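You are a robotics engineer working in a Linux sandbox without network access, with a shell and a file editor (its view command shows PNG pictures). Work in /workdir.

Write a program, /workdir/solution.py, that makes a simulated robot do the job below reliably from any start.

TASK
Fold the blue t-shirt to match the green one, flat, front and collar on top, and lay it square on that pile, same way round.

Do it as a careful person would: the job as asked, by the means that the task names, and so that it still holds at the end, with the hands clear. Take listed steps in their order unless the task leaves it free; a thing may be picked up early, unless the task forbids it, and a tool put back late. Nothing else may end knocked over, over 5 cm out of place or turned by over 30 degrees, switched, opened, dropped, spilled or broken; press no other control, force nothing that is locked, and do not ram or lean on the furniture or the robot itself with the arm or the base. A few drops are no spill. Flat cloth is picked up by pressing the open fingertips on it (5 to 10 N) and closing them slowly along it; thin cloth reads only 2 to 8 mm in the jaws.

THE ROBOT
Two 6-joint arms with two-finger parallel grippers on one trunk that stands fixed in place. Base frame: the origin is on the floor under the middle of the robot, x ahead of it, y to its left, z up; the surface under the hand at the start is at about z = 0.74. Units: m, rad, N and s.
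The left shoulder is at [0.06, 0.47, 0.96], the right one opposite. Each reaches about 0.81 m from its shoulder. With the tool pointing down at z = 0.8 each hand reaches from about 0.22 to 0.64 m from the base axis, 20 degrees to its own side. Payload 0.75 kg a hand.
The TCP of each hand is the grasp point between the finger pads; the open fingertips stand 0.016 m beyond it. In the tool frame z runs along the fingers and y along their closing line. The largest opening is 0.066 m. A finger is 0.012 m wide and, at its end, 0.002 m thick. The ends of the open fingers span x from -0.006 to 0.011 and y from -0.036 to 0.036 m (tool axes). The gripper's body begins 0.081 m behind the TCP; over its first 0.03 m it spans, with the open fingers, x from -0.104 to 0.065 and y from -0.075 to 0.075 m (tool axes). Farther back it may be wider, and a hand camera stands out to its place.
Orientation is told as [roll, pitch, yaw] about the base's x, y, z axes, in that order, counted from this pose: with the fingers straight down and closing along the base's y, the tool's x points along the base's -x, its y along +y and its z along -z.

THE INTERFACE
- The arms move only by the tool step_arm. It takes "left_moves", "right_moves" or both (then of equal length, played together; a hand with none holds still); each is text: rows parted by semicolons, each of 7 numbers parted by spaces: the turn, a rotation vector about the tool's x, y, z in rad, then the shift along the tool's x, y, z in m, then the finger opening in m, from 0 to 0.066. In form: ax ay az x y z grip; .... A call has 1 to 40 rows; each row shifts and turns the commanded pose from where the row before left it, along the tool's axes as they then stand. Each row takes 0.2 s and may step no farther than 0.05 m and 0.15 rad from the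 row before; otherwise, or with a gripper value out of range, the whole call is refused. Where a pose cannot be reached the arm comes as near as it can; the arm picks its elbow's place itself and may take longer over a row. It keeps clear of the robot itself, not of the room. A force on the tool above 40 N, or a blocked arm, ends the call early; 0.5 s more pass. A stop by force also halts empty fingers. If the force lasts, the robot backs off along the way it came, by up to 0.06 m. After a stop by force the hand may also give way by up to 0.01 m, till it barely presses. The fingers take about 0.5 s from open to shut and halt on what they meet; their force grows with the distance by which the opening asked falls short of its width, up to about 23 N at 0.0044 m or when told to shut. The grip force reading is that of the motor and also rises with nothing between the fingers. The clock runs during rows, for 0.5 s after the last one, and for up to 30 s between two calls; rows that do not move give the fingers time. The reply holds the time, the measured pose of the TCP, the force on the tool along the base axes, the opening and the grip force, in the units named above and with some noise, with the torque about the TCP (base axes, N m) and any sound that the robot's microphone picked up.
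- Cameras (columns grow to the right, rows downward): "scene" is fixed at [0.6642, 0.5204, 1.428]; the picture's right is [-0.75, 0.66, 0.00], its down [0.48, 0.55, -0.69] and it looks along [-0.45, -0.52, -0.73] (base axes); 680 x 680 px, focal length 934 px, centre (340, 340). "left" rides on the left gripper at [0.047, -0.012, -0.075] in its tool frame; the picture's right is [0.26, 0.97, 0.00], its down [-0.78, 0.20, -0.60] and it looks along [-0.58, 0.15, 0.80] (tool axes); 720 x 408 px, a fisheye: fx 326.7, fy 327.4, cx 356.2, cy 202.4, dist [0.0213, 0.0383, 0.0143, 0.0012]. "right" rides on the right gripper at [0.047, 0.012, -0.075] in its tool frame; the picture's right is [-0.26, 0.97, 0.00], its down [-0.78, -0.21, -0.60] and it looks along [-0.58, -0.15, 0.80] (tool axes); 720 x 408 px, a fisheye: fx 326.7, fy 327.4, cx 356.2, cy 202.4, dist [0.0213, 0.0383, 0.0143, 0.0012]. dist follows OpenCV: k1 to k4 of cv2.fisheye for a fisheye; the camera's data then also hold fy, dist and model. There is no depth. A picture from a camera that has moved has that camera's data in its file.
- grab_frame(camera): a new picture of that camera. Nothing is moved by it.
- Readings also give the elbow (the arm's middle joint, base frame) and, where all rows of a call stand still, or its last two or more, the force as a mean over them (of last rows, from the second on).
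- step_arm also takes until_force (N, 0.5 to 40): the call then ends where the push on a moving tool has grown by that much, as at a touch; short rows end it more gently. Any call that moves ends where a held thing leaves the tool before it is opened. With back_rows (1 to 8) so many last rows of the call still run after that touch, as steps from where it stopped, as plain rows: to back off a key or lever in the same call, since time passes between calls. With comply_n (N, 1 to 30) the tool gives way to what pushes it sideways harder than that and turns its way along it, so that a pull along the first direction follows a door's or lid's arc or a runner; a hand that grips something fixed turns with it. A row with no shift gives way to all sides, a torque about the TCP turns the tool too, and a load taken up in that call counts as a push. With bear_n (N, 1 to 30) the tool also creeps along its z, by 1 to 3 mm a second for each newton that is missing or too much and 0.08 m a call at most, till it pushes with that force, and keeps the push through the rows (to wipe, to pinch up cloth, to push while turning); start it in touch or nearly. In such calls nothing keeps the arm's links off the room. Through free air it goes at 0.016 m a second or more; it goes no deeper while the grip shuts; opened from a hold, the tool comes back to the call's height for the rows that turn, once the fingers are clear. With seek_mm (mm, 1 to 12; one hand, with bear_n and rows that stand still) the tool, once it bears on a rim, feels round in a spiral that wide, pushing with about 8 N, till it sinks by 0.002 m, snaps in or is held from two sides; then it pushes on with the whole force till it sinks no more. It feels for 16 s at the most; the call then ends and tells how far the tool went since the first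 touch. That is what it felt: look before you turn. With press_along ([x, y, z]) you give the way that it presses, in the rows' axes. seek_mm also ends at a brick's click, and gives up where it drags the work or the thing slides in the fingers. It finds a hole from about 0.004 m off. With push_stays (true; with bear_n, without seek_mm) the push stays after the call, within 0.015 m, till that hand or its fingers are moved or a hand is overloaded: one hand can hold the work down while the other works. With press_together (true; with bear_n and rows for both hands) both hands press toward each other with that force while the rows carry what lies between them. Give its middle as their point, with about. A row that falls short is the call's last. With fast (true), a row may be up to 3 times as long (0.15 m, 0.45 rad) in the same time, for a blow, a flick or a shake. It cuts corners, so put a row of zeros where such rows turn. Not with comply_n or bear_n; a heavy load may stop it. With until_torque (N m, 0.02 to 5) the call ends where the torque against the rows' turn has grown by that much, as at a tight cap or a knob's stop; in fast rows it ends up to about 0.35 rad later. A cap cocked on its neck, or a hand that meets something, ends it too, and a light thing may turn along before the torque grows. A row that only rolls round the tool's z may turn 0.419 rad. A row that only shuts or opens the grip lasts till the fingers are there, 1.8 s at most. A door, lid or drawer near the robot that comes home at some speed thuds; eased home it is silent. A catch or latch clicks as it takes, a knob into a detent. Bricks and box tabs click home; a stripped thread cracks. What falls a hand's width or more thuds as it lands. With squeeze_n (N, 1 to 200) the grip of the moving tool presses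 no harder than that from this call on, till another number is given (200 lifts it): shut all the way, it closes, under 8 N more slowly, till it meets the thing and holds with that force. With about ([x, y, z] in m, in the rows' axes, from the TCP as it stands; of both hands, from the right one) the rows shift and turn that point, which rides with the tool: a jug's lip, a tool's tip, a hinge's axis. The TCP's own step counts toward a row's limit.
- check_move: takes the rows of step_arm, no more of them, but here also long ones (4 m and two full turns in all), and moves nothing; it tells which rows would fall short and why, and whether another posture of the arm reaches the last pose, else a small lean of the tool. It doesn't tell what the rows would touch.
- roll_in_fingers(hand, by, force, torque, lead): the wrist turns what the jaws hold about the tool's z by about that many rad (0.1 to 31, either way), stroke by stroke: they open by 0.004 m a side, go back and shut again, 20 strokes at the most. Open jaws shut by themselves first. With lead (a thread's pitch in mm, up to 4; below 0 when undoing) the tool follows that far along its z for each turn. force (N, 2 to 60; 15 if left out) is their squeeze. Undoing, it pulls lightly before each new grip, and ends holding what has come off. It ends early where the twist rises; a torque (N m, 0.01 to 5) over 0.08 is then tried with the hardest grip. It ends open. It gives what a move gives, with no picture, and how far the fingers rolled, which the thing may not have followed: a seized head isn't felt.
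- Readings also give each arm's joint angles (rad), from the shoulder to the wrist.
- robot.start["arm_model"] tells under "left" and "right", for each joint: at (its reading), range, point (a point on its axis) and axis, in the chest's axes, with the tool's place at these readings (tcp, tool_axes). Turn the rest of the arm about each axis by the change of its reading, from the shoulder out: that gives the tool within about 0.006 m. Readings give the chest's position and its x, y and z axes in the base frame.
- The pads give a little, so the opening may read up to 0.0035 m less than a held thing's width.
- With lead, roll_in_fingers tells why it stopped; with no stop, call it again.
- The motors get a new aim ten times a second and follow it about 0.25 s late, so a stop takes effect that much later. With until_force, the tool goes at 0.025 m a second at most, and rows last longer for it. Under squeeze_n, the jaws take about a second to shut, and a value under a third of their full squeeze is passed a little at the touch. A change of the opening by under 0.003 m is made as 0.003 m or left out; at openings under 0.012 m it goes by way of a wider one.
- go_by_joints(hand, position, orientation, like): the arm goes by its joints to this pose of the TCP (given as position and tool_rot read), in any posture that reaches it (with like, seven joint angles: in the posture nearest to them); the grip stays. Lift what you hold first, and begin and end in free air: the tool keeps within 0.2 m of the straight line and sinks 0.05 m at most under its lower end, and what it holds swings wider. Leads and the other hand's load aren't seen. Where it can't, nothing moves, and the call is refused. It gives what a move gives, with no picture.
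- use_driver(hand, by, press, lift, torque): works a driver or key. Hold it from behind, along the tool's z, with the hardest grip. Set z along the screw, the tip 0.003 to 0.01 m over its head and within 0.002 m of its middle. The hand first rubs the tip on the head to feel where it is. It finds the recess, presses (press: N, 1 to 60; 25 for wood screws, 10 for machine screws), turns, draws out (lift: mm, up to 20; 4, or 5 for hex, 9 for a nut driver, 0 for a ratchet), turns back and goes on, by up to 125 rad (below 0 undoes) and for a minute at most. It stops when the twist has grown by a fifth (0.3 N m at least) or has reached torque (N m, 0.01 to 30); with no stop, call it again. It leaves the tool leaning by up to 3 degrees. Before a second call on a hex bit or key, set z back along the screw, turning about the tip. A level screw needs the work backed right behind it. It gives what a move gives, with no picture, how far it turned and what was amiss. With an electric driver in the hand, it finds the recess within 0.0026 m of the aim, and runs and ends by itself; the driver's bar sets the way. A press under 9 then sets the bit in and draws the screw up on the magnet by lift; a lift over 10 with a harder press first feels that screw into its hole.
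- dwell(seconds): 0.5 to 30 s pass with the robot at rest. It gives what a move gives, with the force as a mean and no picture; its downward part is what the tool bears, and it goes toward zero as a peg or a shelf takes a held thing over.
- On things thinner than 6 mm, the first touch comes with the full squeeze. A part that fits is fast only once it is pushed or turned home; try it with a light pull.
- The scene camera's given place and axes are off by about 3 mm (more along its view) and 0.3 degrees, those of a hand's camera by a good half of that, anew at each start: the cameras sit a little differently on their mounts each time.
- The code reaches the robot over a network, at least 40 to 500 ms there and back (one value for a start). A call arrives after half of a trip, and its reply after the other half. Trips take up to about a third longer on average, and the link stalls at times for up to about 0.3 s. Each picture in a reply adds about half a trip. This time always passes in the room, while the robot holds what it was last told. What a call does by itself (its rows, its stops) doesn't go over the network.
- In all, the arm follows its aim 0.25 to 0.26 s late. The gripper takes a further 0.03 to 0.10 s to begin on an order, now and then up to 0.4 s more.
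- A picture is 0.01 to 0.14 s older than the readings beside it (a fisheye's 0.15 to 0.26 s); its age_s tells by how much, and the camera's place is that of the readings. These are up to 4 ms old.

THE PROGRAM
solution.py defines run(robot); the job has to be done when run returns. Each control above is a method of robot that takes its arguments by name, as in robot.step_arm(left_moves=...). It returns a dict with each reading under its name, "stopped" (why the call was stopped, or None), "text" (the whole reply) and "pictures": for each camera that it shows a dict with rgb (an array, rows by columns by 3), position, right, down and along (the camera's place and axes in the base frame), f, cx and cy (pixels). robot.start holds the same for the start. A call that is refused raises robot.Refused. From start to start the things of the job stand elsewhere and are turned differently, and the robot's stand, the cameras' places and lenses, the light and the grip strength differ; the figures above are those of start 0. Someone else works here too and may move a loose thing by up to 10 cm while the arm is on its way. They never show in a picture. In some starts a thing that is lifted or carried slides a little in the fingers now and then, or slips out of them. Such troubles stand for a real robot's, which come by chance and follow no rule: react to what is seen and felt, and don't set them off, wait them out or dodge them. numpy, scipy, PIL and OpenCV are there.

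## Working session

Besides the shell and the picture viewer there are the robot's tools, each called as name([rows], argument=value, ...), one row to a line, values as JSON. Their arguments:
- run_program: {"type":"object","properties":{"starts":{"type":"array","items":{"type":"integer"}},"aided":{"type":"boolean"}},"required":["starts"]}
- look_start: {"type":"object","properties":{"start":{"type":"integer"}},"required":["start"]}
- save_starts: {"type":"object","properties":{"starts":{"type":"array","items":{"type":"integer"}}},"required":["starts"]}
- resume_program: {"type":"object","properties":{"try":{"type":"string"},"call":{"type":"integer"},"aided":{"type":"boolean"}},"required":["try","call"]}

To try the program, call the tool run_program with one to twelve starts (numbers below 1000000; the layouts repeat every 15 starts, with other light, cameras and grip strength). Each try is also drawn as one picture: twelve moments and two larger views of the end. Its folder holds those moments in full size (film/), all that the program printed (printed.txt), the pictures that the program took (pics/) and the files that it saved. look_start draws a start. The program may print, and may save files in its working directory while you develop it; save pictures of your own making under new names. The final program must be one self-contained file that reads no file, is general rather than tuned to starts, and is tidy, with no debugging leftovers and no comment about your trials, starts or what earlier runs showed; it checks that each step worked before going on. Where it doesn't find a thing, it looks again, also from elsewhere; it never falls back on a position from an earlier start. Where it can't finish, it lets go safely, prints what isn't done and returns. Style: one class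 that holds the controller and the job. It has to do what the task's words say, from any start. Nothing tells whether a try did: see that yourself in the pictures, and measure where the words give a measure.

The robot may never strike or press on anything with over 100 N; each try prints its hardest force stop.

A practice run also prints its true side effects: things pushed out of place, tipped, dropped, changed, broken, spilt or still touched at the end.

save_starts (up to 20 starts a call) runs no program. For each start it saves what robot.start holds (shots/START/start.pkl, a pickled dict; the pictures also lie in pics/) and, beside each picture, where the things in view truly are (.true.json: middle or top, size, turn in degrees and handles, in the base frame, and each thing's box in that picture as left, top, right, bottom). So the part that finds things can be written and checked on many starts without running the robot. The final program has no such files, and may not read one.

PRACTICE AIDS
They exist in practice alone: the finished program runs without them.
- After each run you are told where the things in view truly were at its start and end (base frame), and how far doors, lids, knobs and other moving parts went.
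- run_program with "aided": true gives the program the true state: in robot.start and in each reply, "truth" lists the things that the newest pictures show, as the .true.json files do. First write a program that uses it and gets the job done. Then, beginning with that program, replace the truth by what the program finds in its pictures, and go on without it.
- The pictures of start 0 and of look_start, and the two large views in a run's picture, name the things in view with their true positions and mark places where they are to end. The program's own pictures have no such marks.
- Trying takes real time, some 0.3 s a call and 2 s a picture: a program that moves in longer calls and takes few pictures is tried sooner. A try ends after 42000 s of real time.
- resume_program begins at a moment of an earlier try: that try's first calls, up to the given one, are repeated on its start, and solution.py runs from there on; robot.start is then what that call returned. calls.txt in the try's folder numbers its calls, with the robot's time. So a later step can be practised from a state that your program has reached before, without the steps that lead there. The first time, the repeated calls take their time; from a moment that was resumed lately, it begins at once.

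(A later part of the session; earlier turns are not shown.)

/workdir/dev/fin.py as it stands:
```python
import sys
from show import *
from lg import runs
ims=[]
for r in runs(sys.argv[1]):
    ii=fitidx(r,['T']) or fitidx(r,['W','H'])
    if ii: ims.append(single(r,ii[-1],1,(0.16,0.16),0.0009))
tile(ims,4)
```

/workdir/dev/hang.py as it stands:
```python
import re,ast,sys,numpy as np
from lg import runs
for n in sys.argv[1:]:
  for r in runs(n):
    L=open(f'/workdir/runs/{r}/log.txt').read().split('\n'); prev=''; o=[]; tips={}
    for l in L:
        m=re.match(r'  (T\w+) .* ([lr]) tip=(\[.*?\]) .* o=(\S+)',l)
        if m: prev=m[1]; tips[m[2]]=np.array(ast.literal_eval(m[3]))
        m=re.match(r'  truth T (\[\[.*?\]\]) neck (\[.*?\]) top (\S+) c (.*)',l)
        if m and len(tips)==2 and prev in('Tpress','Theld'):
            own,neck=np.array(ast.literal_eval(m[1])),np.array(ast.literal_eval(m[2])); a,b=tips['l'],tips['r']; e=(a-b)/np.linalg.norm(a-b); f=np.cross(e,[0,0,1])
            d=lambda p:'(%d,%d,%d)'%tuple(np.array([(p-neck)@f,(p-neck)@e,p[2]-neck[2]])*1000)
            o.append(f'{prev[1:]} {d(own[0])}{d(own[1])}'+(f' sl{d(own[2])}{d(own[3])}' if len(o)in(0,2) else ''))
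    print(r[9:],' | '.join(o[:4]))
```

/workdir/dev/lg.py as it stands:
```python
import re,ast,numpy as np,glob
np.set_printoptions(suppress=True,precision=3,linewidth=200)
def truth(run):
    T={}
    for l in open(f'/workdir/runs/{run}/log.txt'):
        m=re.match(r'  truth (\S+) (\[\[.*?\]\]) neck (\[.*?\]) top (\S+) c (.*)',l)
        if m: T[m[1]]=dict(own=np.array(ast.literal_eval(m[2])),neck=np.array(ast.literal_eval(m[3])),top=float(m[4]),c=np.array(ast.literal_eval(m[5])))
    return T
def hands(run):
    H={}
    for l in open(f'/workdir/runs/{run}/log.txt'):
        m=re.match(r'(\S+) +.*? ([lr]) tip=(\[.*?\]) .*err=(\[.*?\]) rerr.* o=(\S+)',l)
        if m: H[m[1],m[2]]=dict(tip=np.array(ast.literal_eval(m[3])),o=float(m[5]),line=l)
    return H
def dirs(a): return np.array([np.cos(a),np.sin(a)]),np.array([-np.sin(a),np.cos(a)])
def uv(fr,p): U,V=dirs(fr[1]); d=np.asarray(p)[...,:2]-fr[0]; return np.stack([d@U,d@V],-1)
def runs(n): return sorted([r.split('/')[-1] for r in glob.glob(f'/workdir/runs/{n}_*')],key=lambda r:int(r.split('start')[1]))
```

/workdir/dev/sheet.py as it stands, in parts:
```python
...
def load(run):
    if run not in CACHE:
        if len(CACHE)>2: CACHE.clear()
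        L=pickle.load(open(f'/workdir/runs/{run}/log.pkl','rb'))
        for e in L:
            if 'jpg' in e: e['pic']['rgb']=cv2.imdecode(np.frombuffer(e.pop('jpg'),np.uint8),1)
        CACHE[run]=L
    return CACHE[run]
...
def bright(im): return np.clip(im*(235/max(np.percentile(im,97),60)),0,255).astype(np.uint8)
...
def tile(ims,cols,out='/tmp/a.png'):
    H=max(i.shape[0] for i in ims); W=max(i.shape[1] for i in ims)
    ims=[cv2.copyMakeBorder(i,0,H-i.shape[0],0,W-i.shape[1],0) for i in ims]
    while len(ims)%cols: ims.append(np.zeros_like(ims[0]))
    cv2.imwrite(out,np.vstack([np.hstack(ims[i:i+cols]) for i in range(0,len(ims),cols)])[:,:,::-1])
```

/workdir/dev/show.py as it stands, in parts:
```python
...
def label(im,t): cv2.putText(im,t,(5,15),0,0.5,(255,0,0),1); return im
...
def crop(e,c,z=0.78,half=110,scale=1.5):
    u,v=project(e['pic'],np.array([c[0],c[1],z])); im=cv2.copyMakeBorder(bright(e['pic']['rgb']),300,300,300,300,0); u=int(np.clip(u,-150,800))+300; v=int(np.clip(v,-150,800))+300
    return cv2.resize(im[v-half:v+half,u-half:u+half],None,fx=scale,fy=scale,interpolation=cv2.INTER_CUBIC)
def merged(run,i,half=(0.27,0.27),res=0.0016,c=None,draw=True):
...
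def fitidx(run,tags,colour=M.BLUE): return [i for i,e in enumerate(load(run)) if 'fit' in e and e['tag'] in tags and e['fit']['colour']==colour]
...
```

```bash
cd /workdir/dev; python fin.py 016; python score.py 016
```

```text
  0 len  279 wid sh  157 fold  197 | edges far  +53 near   -3 L  -21 R  +29 | neck v +120 ang +1.2 skew -34 hem u  +75  +88 v  -56  +55 top  43 open 0.35 | pile   9  +0 t=222.2 ['SHORT H']
  1 len  245 wid sh  188 fold  170 | edges far  +18 near   -1 L  -14 R  +14 | neck v  +2 ang -2.2 skew  +6 hem u  -72  -76 v  +50  -95 top  39 open 0.33 | pile  12 +13 t=265.9 
  2 len  227 wid sh  170 fold  160 | edges far   -8 near   +6 L   -5 R   +3 | neck v -14 ang -6.2 skew +11 hem u  -29  -49 v  +36  -76 top  46 open 0.27 | pile   8  -1 t=233.1 
  3 len  247 wid sh  210 fold  159 | edges far  +14 near   +5 L   +4 R  +17 | neck v -15 ang -0.6 skew  -0 hem u  -73  -69 v +101  -98 top  38 open 0.33 | pile  32 +10 t=260.8 
  5 len  242 wid sh  181 fold  160 | edges far   +6 near   +7 L  -26 R  +19 | neck v  +8 ang -3.1 skew  -5 hem u  -46  -52 v  +59  -63 top  36 open 0.31 | pile  21  -6 t=263.4 
  8 len  231 wid sh  201 fold  161 | edges far   +1 near   +1 L  -11 R  +24 | neck v  +7 ang -6.1 skew  +4 hem u  -53  -53 v  +72  -82 top  40 open 0.31 | pile   7  -1 t=216.1 
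  9 len  237 wid sh  176 fold  163 | edges far   -2 near  +10 L  +13 R  -12 | neck v +25 ang +5.4 skew -12 hem u  -33  -48 v  +73  -64 top  38 open 0.29 | pile   7  -2 t=201.7 
 11 len  261 wid sh  131 fold  128 | edges far -197 near +229 L +355 R -318 | neck v -57 ang +25.9 skew -51 hem u   +9  +81 v +315 +281 top  -3 open 0.25 | pile  20  -1 t=425.1 ['SHORT R', 'SHORT R', 'SHORT R', 'SHORT R', 'SHORT R', 'SHORT R', 'SHORT R', 'SHORT R', 'SHORT R', 'SHORT R', 'SHORT R', 'SHORT R', 'SHORT R', 'SHORT R', 'SHORT R', 'SHORT R', 'SHORT R', 'SHORT R', 'SHORT R', 'SHORT R', 'SHORT R', 'SHORT R', 'SHORT R', 'SHORT R', 'SHORT R', 'SHORT R', 'SHORT R', 'Not done: the end of the folded shirt could not be pinched']
 19 len  244 wid sh  181 fold  159 | edges far  +16 near   -1 L   -6 R   -3 | neck v  -0 ang +1.4 skew  -9 hem u  -47  -39 v  +97  -84 top  33 open 0.31 | pile   8  +1 t=189.9 
 21 len  228 wid sh  182 fold  166 | edges far   +8 near   -9 L  -16 R  +11 | neck v  -1 ang -2.8 skew  +0 hem u  -57  -38 v  +48  -75 top  44 open 0.29 | pile  14  -1 t=209.4 
 22 len  237 wid sh  182 fold  159 | edges far   -6 near  +14 L  -17 R  +15 | neck v  -3 ang -4.2 skew  +3 hem u  -53  -32 v  +49  -79 top  37 open 0.3 | pile  12  +1 t=298.8 
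 25 len  230 wid sh  181 fold  161 | edges far  -23 near  +25 L +339 R -332 | neck v  +5 ang +7.2 skew  -9 hem u  -22  -78 v +307 +425 top  -3 open 0.27 | pile   4  -4 t=225.7 ['SHORT T', 'Not done: the folded shirt slipped out of the fingers']
```

View /tmp/a.png

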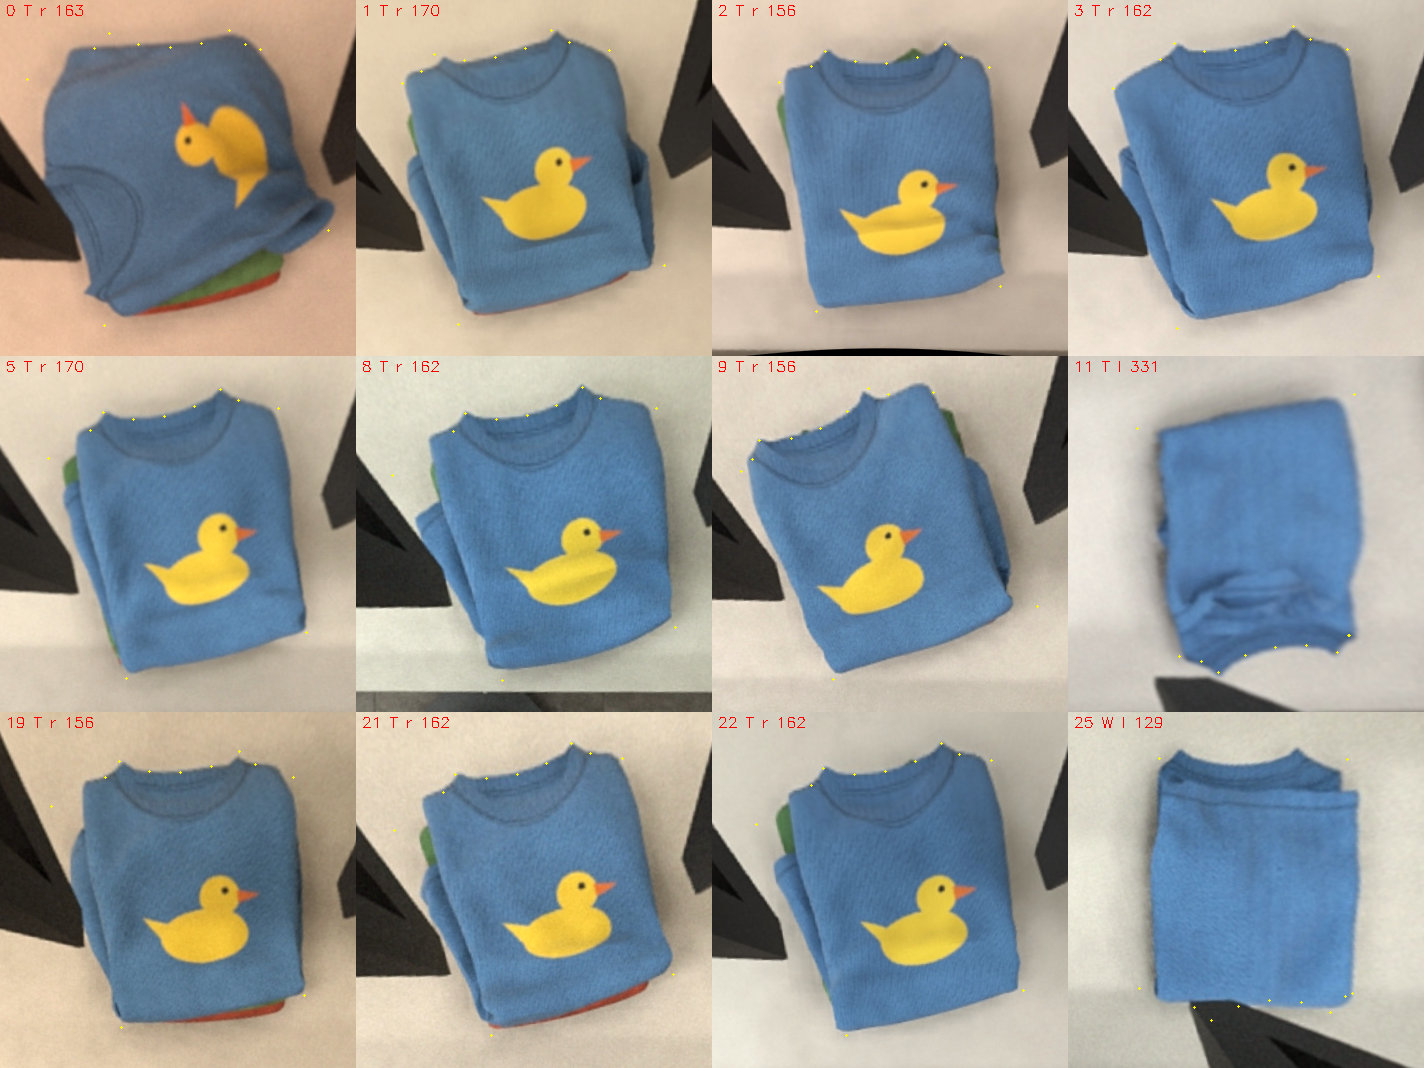

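```bash
cd /workdir/dev; cat flap.py; python flap.py 016 017; python hang.py 016; for n in 015 016 017; do for d in ../runs/${n}_*; do echo -n "${d##*/} "; grep -E "^  (Hshut|Tshut)" $d/log.txt | awk '{printf "%s%s %s  ", substr($1,1,1),$5,$NF}'; echo; done; done
```

```text
import re,ast,sys,numpy as np
from lg import runs
import main as M
for n in sys.argv[1:]:
  for r in runs(n):
    L=open(f'/workdir/runs/{r}/log.txt').read().split('\n'); o=[]; prev=''; tips={}; ang=0
    for i,l in enumerate(L):
        m=re.match(r'CREASE (\S+) \[(.*?)\]',l)
        if m: o.append(f'[{m[1]} {(np.array(m[2].split(),float)*1000).astype(int)}]')
        m=re.match(r'  (\w+) .* ([lr]) tip=(\[.*?\]) .* o=(\S+)',l)
        if m: prev=m[1]
        m=re.match(r'FIT (\S+) blue .*fr=(\[.*?\]) (\S+) cuts=(\[.*?\])',l)
        if m: prev='fit'+m[1]; cuts=m[4]; ang=float(m[3])
        t=re.match(r'  truth \S+ (\[\[.*?\]\]) neck (\[.*?\]) top (\S+) c (.*)',l)
        if t and prev in('fitR','fitL','fitH','Hshut','Hdown','fitT'):
            own,neck,c=(np.array(ast.literal_eval(t[k])) for k in(1,2,4)); gap=np.linalg.norm(own[0,:2]-own[1,:2]); s=np.sign((own[1,:2]-own[0,:2])@M.heading(np.radians(ang+90)))*(-1 if prev=='fitT' else 1)
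            if prev in('fitR','fitL'): o.append(f"{prev[3:]} {cuts.replace('.0','').replace(', ',' ').replace('nan nan nan','-')}"+(f' gap {s*gap*1000:.0f}' if 'nan' not in cuts else ''))
            else: o.append(f'{prev} {s*gap*1000:.0f}')
            prev=''
    print(r[9:],' '.join(o))
0 [-1 [77 93]] R [- 10 80 99] [1 [86 80]] L [2 79 90 12 92 97] gap 52 Hshut 59 Hdown 75 fitH 75 fitT -112
1 [-1 [74 90]] R [- 9 81 81] [1 [82 82]] L [5 87 79 19 89 83] gap 74 Hshut 59 Hdown 91 fitH 93 fitT 144
2 [-1 [76 92]] R [- 3 77 83] [1 [87 84]] L [12 82 84 9 79 86] gap 52 Hshut 61 Hdown 67 fitH 69 fitT 114
3 [-1 [76 92]] R [- 7 77 90] [1 [87 80]] L [11 60 82 20 92 95] gap 50 Hshut 51 Hdown 53 fitH 52 fitT 205
5 [1 [75 91]] L [7 64 82 -] [-1 [89 82]] R [4 68 84 10 91 76] gap 37 Hshut 40 Hdown 65 fitH 56 fitT 122
8 [-1 [77 93]] R [- 5 77 79] [1 [88 87]] L [4 74 91 9 84 81] gap 43 Hshut 49 Hdown 67 fitH 58 fitT 154
9 [-1 [76 92]] R [- 8 73 70] [1 [88 89]] L [3 81 96 7 92 70] gap 41 Hshut 55 Hdown 73 fitH 81 fitT 137
11 R [- -] R [- -] R [- -] [-1 [75 91]] R [- 8 64 82] [1 [89 83]] L [13 90 73 13 64 84] gap 39 Hshut 49 Hdown 84 fitH 79 fitT -77 fitT -77 fitT -77 fitT -80 fitT -80
19 [-1 [75 91]] R [- 10 79 88] [1 [84 80]] L [5 79 81 15 88 85] gap 45 Hshut 50 Hdown 96 fitH 90 fitT 181
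21 [-1 [76 92]] R [- 7 66 87] [1 [90 82]] L [6 76 88 10 73 88] gap 21 Hshut 24 Hdown 56 fitH 59 fitT 125
22 [-1 [77 93]] R [- 4 78 89] [1 [88 82]] L [7 82 80 9 79 91] gap 41 Hshut 62 Hdown 82 fitH 72 fitT 129
25 [-1 [77 93]] R [- 5 86 88] [1 [83 82]] L [10 88 69 10 82 94] gap 52 Hshut 57 Hdown 113 fitH 118
0 [-1 [82 93]] R [- 12 89 94] [1 [84 82]] L [5 73 96 16 102 92] gap 106 Hshut 117 Hdown 127 fitH 125 fitT 92
1 [-1 [79 90]] R [- 10 86 74] [1 [82 88]] L [-6 78 109 17 99 39] gap 71 Hshut 65 Hdown 127 fitH 134 fitH 134 fitT -136 fitT -142 fitT -142
2 [-1 [81 92]] R [- 4 81 82] [1 [88 87]] L [13 82 91 9 79 86] gap 90 Hshut 100 Hdown 107 fitH 109 fitT 142
3 [-1 [81 92]] R [- 11 83 91] [1 [86 82]] L [13 67 75 21 90 100] gap 23 Hshut 19 Hdown 28 fitH 18 fitT 27
4 [-1 [81 92]] R [- 11 82 71] [1 [88 92]] L [6 72 94 13 92 72] gap 26 Hshut 36 Hdown 65 fitH 55 fitT 109
5 [1 [80 91]] L [6 65 84 -] [-1 [92 83]] R [6 68 84 11 90 96] gap 41 Hshut 36 Hdown 58 fitH 55 fitT -55 fitT -55 fitT 49
8 [-1 [82 93]] R [- 5 85 83] [1 [87 87]] L [7 75 91 9 90 85] gap 29 Hshut 40 Hdown 63 fitH 57 fitT 48
9 [-1 [81 92]] R [- 7 80 75] [1 [88 89]] L [6 87 90 8 95 75] gap 73 Hshut 84 Hdown 95 fitH 95 fitT -98 fitT 92
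11 [-1 [81 92]] R [- 9 77 91] [1 [89 81]] L [9 88 66 13 70 91] gap 34 Hshut 50 Hdown 78 fitH 78 fitT 141
12 [-1 [82 93]] R [- 7 89 75] [1 [84 91]] L [8 69 86 8 91 80] gap 31 Hshut 35 Hdown 43 fitH 43 fitT -45 fitT 61
13 
25 [-1 [82 93]] R [- 6 89 92] [1 [85 82]] L [10 86 73 9 86 99] gap 41 Hshut 58 Hdown 92 fitH 91 fitT 131
0 press (22,-35,5)(-50,-33,8) sl(52,-95,13)(-44,-87,10) | held (-65,-182,-79)(-29,-99,-181) | held (-69,-166,-78)(-57,-54,-136) sl(-23,-33,-189)(-17,-87,-64) | held (77,-159,-1)(89,-48,6)
1 press (28,31,13)(30,-67,19) sl(102,71,13)(93,-63,10) | held (-20,41,45)(-33,-77,40) | held (-23,34,43)(-35,-92,41) sl(-15,42,59)(-1,-54,76) | held (-77,57,16)(-71,-86,6)
2 press (8,33,3)(24,-38,7) sl(96,73,12)(95,-52,9) | held (-16,46,20)(-28,-51,32) | held (-20,45,21)(-26,-61,28) sl(-11,68,96)(-12,-49,77) | held (-29,55,4)(-49,-57,10)
3 press (40,17,9)(25,-30,7) sl(85,52,17)(82,-36,11) | held (-27,51,53)(-30,-61,38) | held (-21,45,47)(-33,-70,39) sl(-20,41,68)(-14,-44,64) | held (-66,128,3)(-71,-74,-3)
5 press (23,33,7)(22,-22,5) sl(101,49,5)(91,-75,17) | held (-28,62,35)(-25,-33,34) | held (-20,57,32)(-32,-45,30) sl(-1,37,67)(-29,-50,100) | held (-47,74,6)(-52,-47,11)
8 press (24,11,2)(21,-46,4) sl(86,47,15)(96,-60,12) | held (-27,46,33)(-29,-62,30) | held (-10,44,31)(-31,-89,21) sl(-22,17,47)(-4,-61,75) | held (-51,82,6)(-52,-72,13)
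9 press (15,10,2)(26,-70,8) sl(93,33,14)(100,-72,13) | held (-25,20,26)(-18,-82,34) | held (-25,26,21)(-23,-79,41) sl(-19,25,79)(-6,-80,96) | held (-36,35,3)(-42,-101,7)
11 press (21,17,10)(68,-42,21) sl(117,78,14)(82,-52,13) | press (23,18,10)(67,-45,22) | press (23,20,10)(68,-43,22) sl(118,79,14)(82,-51,13) | press (24,18,10)(67,-45,21)
19 press (21,29,4)(21,-59,10) sl(98,58,14)(99,-47,7) | held (-34,69,33)(-27,-69,25) | held (-34,69,30)(-35,-82,21) sl(-27,49,72)(-15,-56,82) | held (-51,97,2)(-36,-81,8)
21 press (21,21,2)(15,-34,4) sl(99,56,11)(81,-66,8) | held (-24,30,34)(-28,-44,20) | held (-26,26,33)(-31,-63,18) sl(-19,44,76)(-13,-62,78) | held (-56,62,4)(-39,-60,12)
22 press (28,33,7)(16,-35,4) sl(101,60,17)(76,-56,8) | held (-26,54,36)(-20,-40,22) | held (-27,54,29)(-26,-49,24) sl(-15,62,75)(-5,-47,89) | held (-57,66,9)(-30,-61,7)
25 press (-28,-31,5)(-67,73,16) sl(-95,-71,15)(-97,41,5) | press (-32,-28,6)(-56,81,16)
015_start0 Hl o=0.0053  Hr o=0.0045  
015_start1 Hl o=0.0  Hr o=0.0  Hl o=0.0  Hr o=0.0  Hl o=0.0  Hr o=0.0  
015_start10 Hl o=0.0041  Hr o=0.0049  Tr o=0.0056  Tl o=0.0024  
015_start12 Hl o=0.0032  Hr o=0.0032  Tr o=0.0055  Tl o=0.0053  
015_start13 Hl o=0.0046  Hr o=0.0044  Tr o=0.006  Tl o=0.0062  
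015_start14 Hl o=0.0043  Hr o=0.0041  Tr o=0.0061  Tl o=0.0046  
015_start2 Hl o=0.0044  Hr o=0.0033  
015_start3 Hl o=0.0  Hr o=0.0  Hl o=0.0  Hr o=0.0017  Hl o=0.0  Hr o=0.0  
015_start4 Hl o=0.0029  Hr o=0.0037  Tr o=0.0082  Tl o=0.0086  
015_start5 Hl o=0.0029  Hr o=0.0055  
015_start6 Hl o=0.0024  Hr o=0.0046  Tr o=0.007  Tl o=0.0053  
015_start7 Hl o=0.0037  Hr o=0.0044  Tr o=0.0048  Tl o=0.0059  
016_start0 Hl o=0.003  Hr o=0.0055  Tl o=0.0047  Tr o=0.0037  
016_start1 Hl o=0.002  Hr o=0.0047  Tl o=0.0053  Tr o=0.0053  
016_start11 Hl o=0.0019  Hr o=0.0053  Tl o=0.0057  Tr o=0.0  Tr o=0.0  Tr o=0.0  Tl o=0.0057  Tr o=0.0  Tr o=0.0  Tr o=0.0  
016_start19 Hl o=0.0036  Hr o=0.004  Tl o=0.005  Tr o=0.005  
016_start2 Hl o=0.0048  Hr o=0.0033  Tl o=0.0081  Tr o=0.0056  
016_start21 Hl o=0.0038  Hr o=0.0042  Tl o=0.0068  Tr o=0.0061  
016_start22 Hl o=0.0031  Hr o=0.0044  Tl o=0.0065  Tr o=0.0058  
016_start25 Hl o=0.0022  Hr o=0.0044  Tl o=0.0015  Tr o=0.0  Tr o=0.0019  
016_start3 Hl o=0.0036  Hr o=0.0034  Tl o=0.007  Tr o=0.0058  
016_start5 Hl o=0.0035  Hr o=0.0038  Tl o=0.0084  Tr o=0.0061  
016_start8 Hl o=0.0046  Hr o=0.0046  Tl o=0.0054  Tr o=0.0056  
016_start9 Hl o=0.0031  Hr o=0.0031  Tl o=0.0059  Tr o=0.0064  
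017_start0 Hl o=0.0043  Hr o=0.004  Tl o=0.0043  Tr o=0.0013  
017_start1 Hl o=0.0018  Hr o=0.0032  Tl o=0.0  Tr o=0.0035  Tl o=0.0  Tl o=0.0  Tr o=0.0018  Tl o=0.0  Tl o=0.0  Tl o=0.0  Tr o=0.0  Tl o=0.0  Tr o=0.0  Tl o=0.0  Tr o=0.0  
017_start11 Hl o=0.0027  Hr o=0.0053  Tl o=0.0061  Tr o=0.0023  
017_start12 Hl o=0.0036  Hr o=0.0032  Tl o=0.0038  Tr o=0.0  Tr o=0.0  Tr o=0.0  Tl o=0.0088  Tr o=0.0048  
017_start13 
017_start2 Hl o=0.003  Hr o=0.0052  Tl o=0.0041  Tr o=0.0033  
017_start25 Hl o=0.0022  Hr o=0.0037  Tl o=0.0022  Tr o=0.0022  
017_start3 Hl o=0.0019  Hr o=0.0046  Tl o=0.0038  Tr o=0.0046  
017_start4 Hl o=0.0045  Hr o=0.0027  Tl o=0.004  Tr o=0.0  Tr o=0.0016  
017_start5 Hl o=0.0035  Hr o=0.0049  Tl o=0.0049  Tr o=0.0  Tl o=0.0078  Tr o=0.0049  
017_start8 Hl o=0.0041  Hr o=0.0032  Tl o=0.0065  Tr o=0.007  
017_start9 Hl o=0.0028  Hr o=0.0031  Tl o=0.0  Tr o=0.0028  Tl o=0.0  Tl o=0.0  Tl o=0.0045  Tr o=0.0034  
```

```bash
cd /workdir/dev; cat hemend.py; python - <<'E'
from show import *
from lg import runs
ims=[]
for r in runs('017'):
    ii=fitidx(r,['R','L'])
    if ii: ims.append(merged(r,ii[-1],(0.26,0.14),0.001))
tile(ims,6)
E
```

```text
import re,ast,sys,numpy as np
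from lg import runs
import main as M
for n in sys.argv[1:]:
  for r in runs(n):
    L=open(f'/workdir/runs/{r}/log.txt').read().split('\n'); tips={}; last=None; o=''
    for i,l in enumerate(L):
        m=re.match(r'  (Hdown|Hpress|Hshut) .* ([lr]) tip=(\[.*?\]) .* o=(\S+)',l)
        if m: tips[m[1],m[2]]=np.array(ast.literal_eval(m[3])); tips[m[1],m[2],'o']=float(m[4])
        m=re.match(r'FIT (H|W) blue .*box=(\[.*?\]) (\S+) (\[.*?\])',l)
        if m and 'truth' in L[i+1]:
            t=re.match(r'  truth \S+ (\[\[.*?\]\]) neck (\[.*?\]) top (\S+) c (.*)',L[i+1]); own,neck,c=(np.array(ast.literal_eval(t[k])) for k in(1,2,4))
            fr=np.r_[neck[:2],np.radians(float(m[3]))]; loc=lambda p:M.local(fr,p[...,:2])*1000; cc=loc(c); size=ast.literal_eval(m[4])
            s=f'{m[1]} meas {size[0]*1000:.0f}x{size[1]*1000:.0f} fold {np.sort(cc[:,0])[:2].round()} hem {loc(own[:2]).round().tolist()} top {(float(t[3])-.74)*1000:.0f}'
            if m[1]=='H' and ('Hdown','l') in tips: o=s+f" tips u {loc(tips['Hdown','r'])[0]:.0f} {loc(tips['Hdown','l'])[0]:.0f} z {tips['Hdown','r'][2]} {tips['Hdown','l'][2]} o {tips['Hshut','l','o']} {tips['Hshut','r','o']}"
            else: last=s
    print(r[9:],o,'\n      ',last)
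```

View /tmp/a.png

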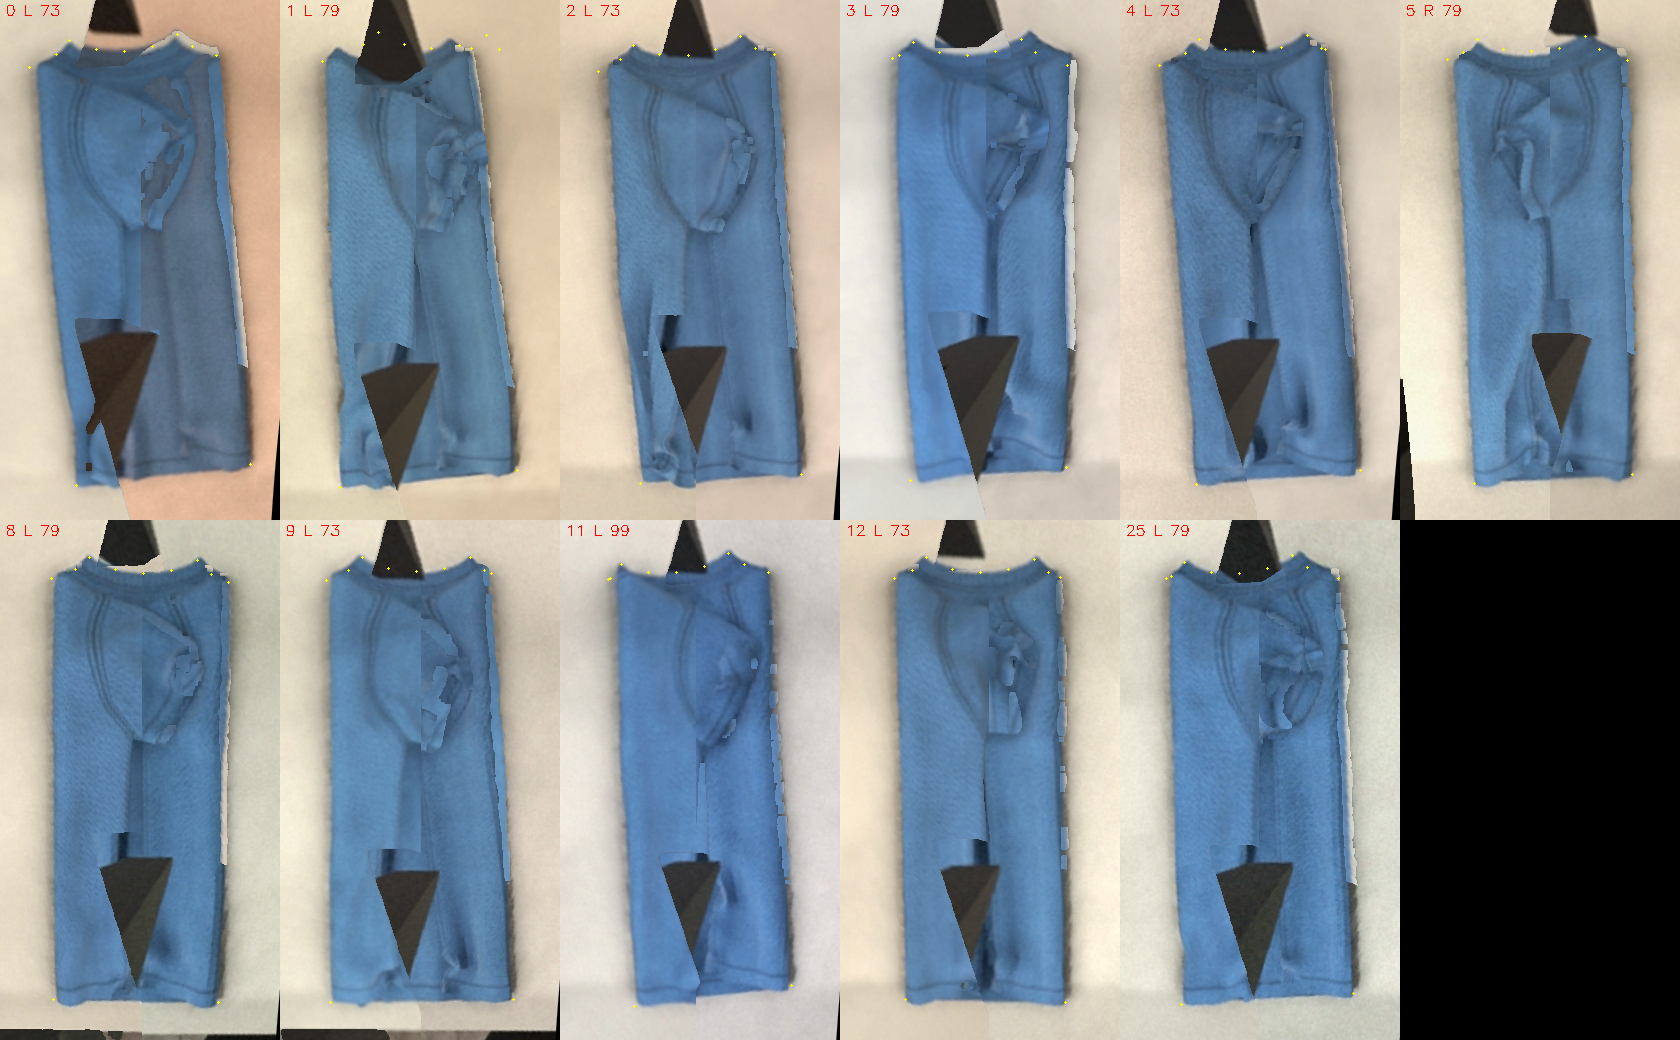

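```bash
cd /workdir/dev; python - <<'E'
from show import *
from lg import runs
ims=[]
for k in (0,1,2,9,8,12):
    r=f'017_start{k}'; L=load(r)
    es=[e for e in L if e['tag'] in('Lheld','Ldown') and e['cam']=='scene']
    h=[e for e in L if e['tag']=='H' and 'corner' in e and e['cam']=='left'][0]
    last=[e for e in L if e['tag']=='Hpress'][0]
    for e in es[:2]: ims.append(label(cv2.resize(crop(e,(0.33,0.05),0.76,110,1),(400,400),interpolation=cv2.INTER_CUBIC),f'{k} {e["tag"]}'))
    e=[e for e in L if e['tag']=='Ldown' and e['cam']=='right'][0]
    ims.append(label(cv2.resize(bright(e['pic']['rgb'])[:,156:564],(400,400)),f'{k} Ldown r'))
    ims.append(label(cv2.resize(bright(h['pic']['rgb'])[:,156:564],(400,400)),f'{k} H l'))
ims=[cv2.resize(i,(300,300),interpolation=cv2.INTER_AREA) for i in ims]
tile(ims,4)
E
for k in 0 1 2 9 8 12; do echo $k; grep -E "^  (Lpress|Lshut|Lheld|Ldown).* r tip|^GRASP|CREASE" ../runs/017_start$k/log.txt | tail -6| cut -c1-220; done
```

```text
0
  Lshut      c=55 t=55.5 w=413 r tip=[0.324, 0.174, 0.75] rot=[52, 23, 27] err=[6, 7, 21] F=[-0.1, -7.7, 9.2] o=0.0032
CREASE 1 [0.084 0.082]
GRASP {'left': ([0.652, 0.211], [-23.9, 16.5, -7.3], [0.331, 0.228]), 'right': ([0.313, 0.178], [51.8, 21.0, 26.7], [0.033, 0.141])} goal [0.283 0.04  0.   ]
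  Lheld      c=58 t=57.8 w=461 r tip=[0.315, 0.175, 0.766] rot=[60, 12, 28] err=[-1, -1, -2] F=[-4.4, -7.2, 1.3] o=0.0032
  Lheld      c=62 t=61.8 w=551 r tip=[0.313, 0.068, 0.754] rot=[1, -1, 34] err=[-2, -1, -14] F=[2.9, 5.9, -2.0] o=0.0032
  Ldown      c=65 t=61.8 w=566 r tip=[0.313, 0.068, 0.754] rot=[1, -1, 34] err=[-2, -1, -14] F=[2.9, 5.9, -2.0] o=0.0032
1
  Lshut      c=61 t=76.2 w=561 r tip=[0.333, 0.171, 0.747] rot=[51, 24, 26] err=[8, 5, 18] F=[-1.2, -5.1, 8.7] o=0.0025
CREASE 1 [0.082 0.088]
GRASP {'left': ([0.656, 0.201], [-25.0, 18.1, -8.4], [0.331, 0.228]), 'right': ([0.316, 0.174], [50.7, 21.5, 26.3], [0.033, 0.141])} goal [0.283 0.037 0.   ]
  Lheld      c=64 t=79.2 w=636 r tip=[0.316, 0.174, 0.77] rot=[60, 11, 27] err=[0, 1, 2] F=[-4.3, -12.3, 2.4] o=0.0025
  Lheld      c=68 t=83.8 w=735 r tip=[0.315, 0.063, 0.753] rot=[1, -1, 33] err=[-3, -1, -15] F=[4.5, 6.3, -2.1] o=0.0022
  Ldown      c=71 t=83.8 w=758 r tip=[0.315, 0.063, 0.753] rot=[1, -1, 33] err=[-3, -1, -15] F=[4.5, 6.3, -2.1] o=0.0022
2
  Lshut      c=55 t=64.7 w=515 r tip=[0.324, 0.165, 0.748] rot=[43, 24, 21] err=[9, 5, 19] F=[-1.9, -11.3, 9.4] o=0.003
CREASE 1 [0.088 0.087]
GRASP {'left': ([0.652, 0.204], [-22.5, 16.6, -6.9], [0.331, 0.228]), 'right': ([0.316, 0.161], [43.2, 21.9, 20.6], [0.031, 0.138])} goal [0.283 0.025 0.   ]
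  Lheld      c=58 t=67.5 w=584 r tip=[0.314, 0.153, 0.748] rot=[50, 9, 21] err=[0, -4, -20] F=[2.7, 7.4, -0.4] o=0.003
  Lheld      c=62 t=72.1 w=695 r tip=[0.311, 0.062, 0.752] rot=[1, -1, 33] err=[-2, -2, -16] F=[3.8, 5.3, -3.2] o=0.003
  Ldown      c=65 t=72.1 w=717 r tip=[0.311, 0.062, 0.752] rot=[1, -1, 33] err=[-2, -2, -16] F=[3.8, 5.3, -3.2] o=0.003
9
  Lshut      c=55 t=54.4 w=407 r tip=[0.321, 0.162, 0.744] rot=[46, 24, 23] err=[5, 4, 15] F=[-0.6, -6.4, 6.4] o=0.0025
CREASE 1 [0.088 0.089]
GRASP {'left': ([0.657, 0.197], [-24.5, 18.2, -8.3], [0.331, 0.228]), 'right': ([0.319, 0.166], [46.2, 22.2, 23.1], [0.032, 0.14])} goal [0.283 0.03  0.   ]
  Lheld      c=58 t=56.5 w=453 r tip=[0.315, 0.163, 0.763] rot=[55, 10, 24] err=[0, -1, -5] F=[-3.2, -8.2, 0.0] o=0.0025
  Lheld      c=62 t=60.2 w=529 r tip=[0.312, 0.067, 0.753] rot=[1, -1, 33] err=[-4, -1, -15] F=[3.4, 5.9, -2.6] o=0.0025
  Ldown      c=65 t=60.2 w=542 r tip=[0.312, 0.067, 0.753] rot=[1, -1, 33] err=[-4, -1, -15] F=[3.4, 5.9, -2.6] o=0.0025
8
  Lshut      c=61 t=71.7 w=559 r tip=[0.303, 0.152, 0.748] rot=[50, 19, 20] err=[7, 7, 19] F=[0.8, 1.0, 10.3] o=0.0029
CREASE 1 [0.087 0.087]
GRASP {'left': ([0.634, 0.206], [-21.2, 13.1, -5.1], [0.331, 0.228]), 'right': ([0.298, 0.157], [49.5, 16.9, 19.8], [0.032, 0.14])} goal [0.283 0.025 0.   ]
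  Lheld      c=64 t=74.2 w=621 r tip=[0.317, 0.16, 0.773] rot=[55, 10, 24] err=[2, 1, 5] F=[-4.6, -9.5, 1.6] o=0.0029
  Lheld      c=68 t=78.5 w=715 r tip=[0.312, 0.06, 0.754] rot=[1, -1, 33] err=[-3, -2, -14] F=[3.3, 5.0, -2.0] o=0.0029
  Ldown      c=71 t=78.5 w=733 r tip=[0.312, 0.06, 0.754] rot=[1, -1, 33] err=[-3, -2, -14] F=[3.3, 5.0, -2.0] o=0.0029
12
  Lshut      c=55 t=65.3 w=493 r tip=[0.325, 0.157, 0.74] rot=[51, 22, 24] err=[4, 3, 11] F=[-2.4, -7.6, 4.5] o=0.0032
CREASE 1 [0.084 0.091]
GRASP {'left': ([0.658, 0.199], [-24.8, 18.2, -8.4], [0.331, 0.228]), 'right': ([0.318, 0.171], [50.9, 20.2, 24.8], [0.033, 0.141])} goal [0.283 0.034 0.   ]
  Lheld      c=58 t=68.0 w=559 r tip=[0.318, 0.17, 0.774] rot=[60, 11, 27] err=[2, 1, 6] F=[-3.6, -8.4, 1.1] o=0.0032
  Lheld      c=62 t=72.7 w=658 r tip=[0.315, 0.063, 0.754] rot=[1, -1, 33] err=[-3, -2, -14] F=[3.8, 5.4, -2.8] o=0.0029
  Ldown      c=65 t=72.7 w=679 r tip=[0.315, 0.063, 0.754] rot=[1, -1, 33] err=[-3, -2, -14] F=[3.8, 5.4, -2.8] o=0.0029
```

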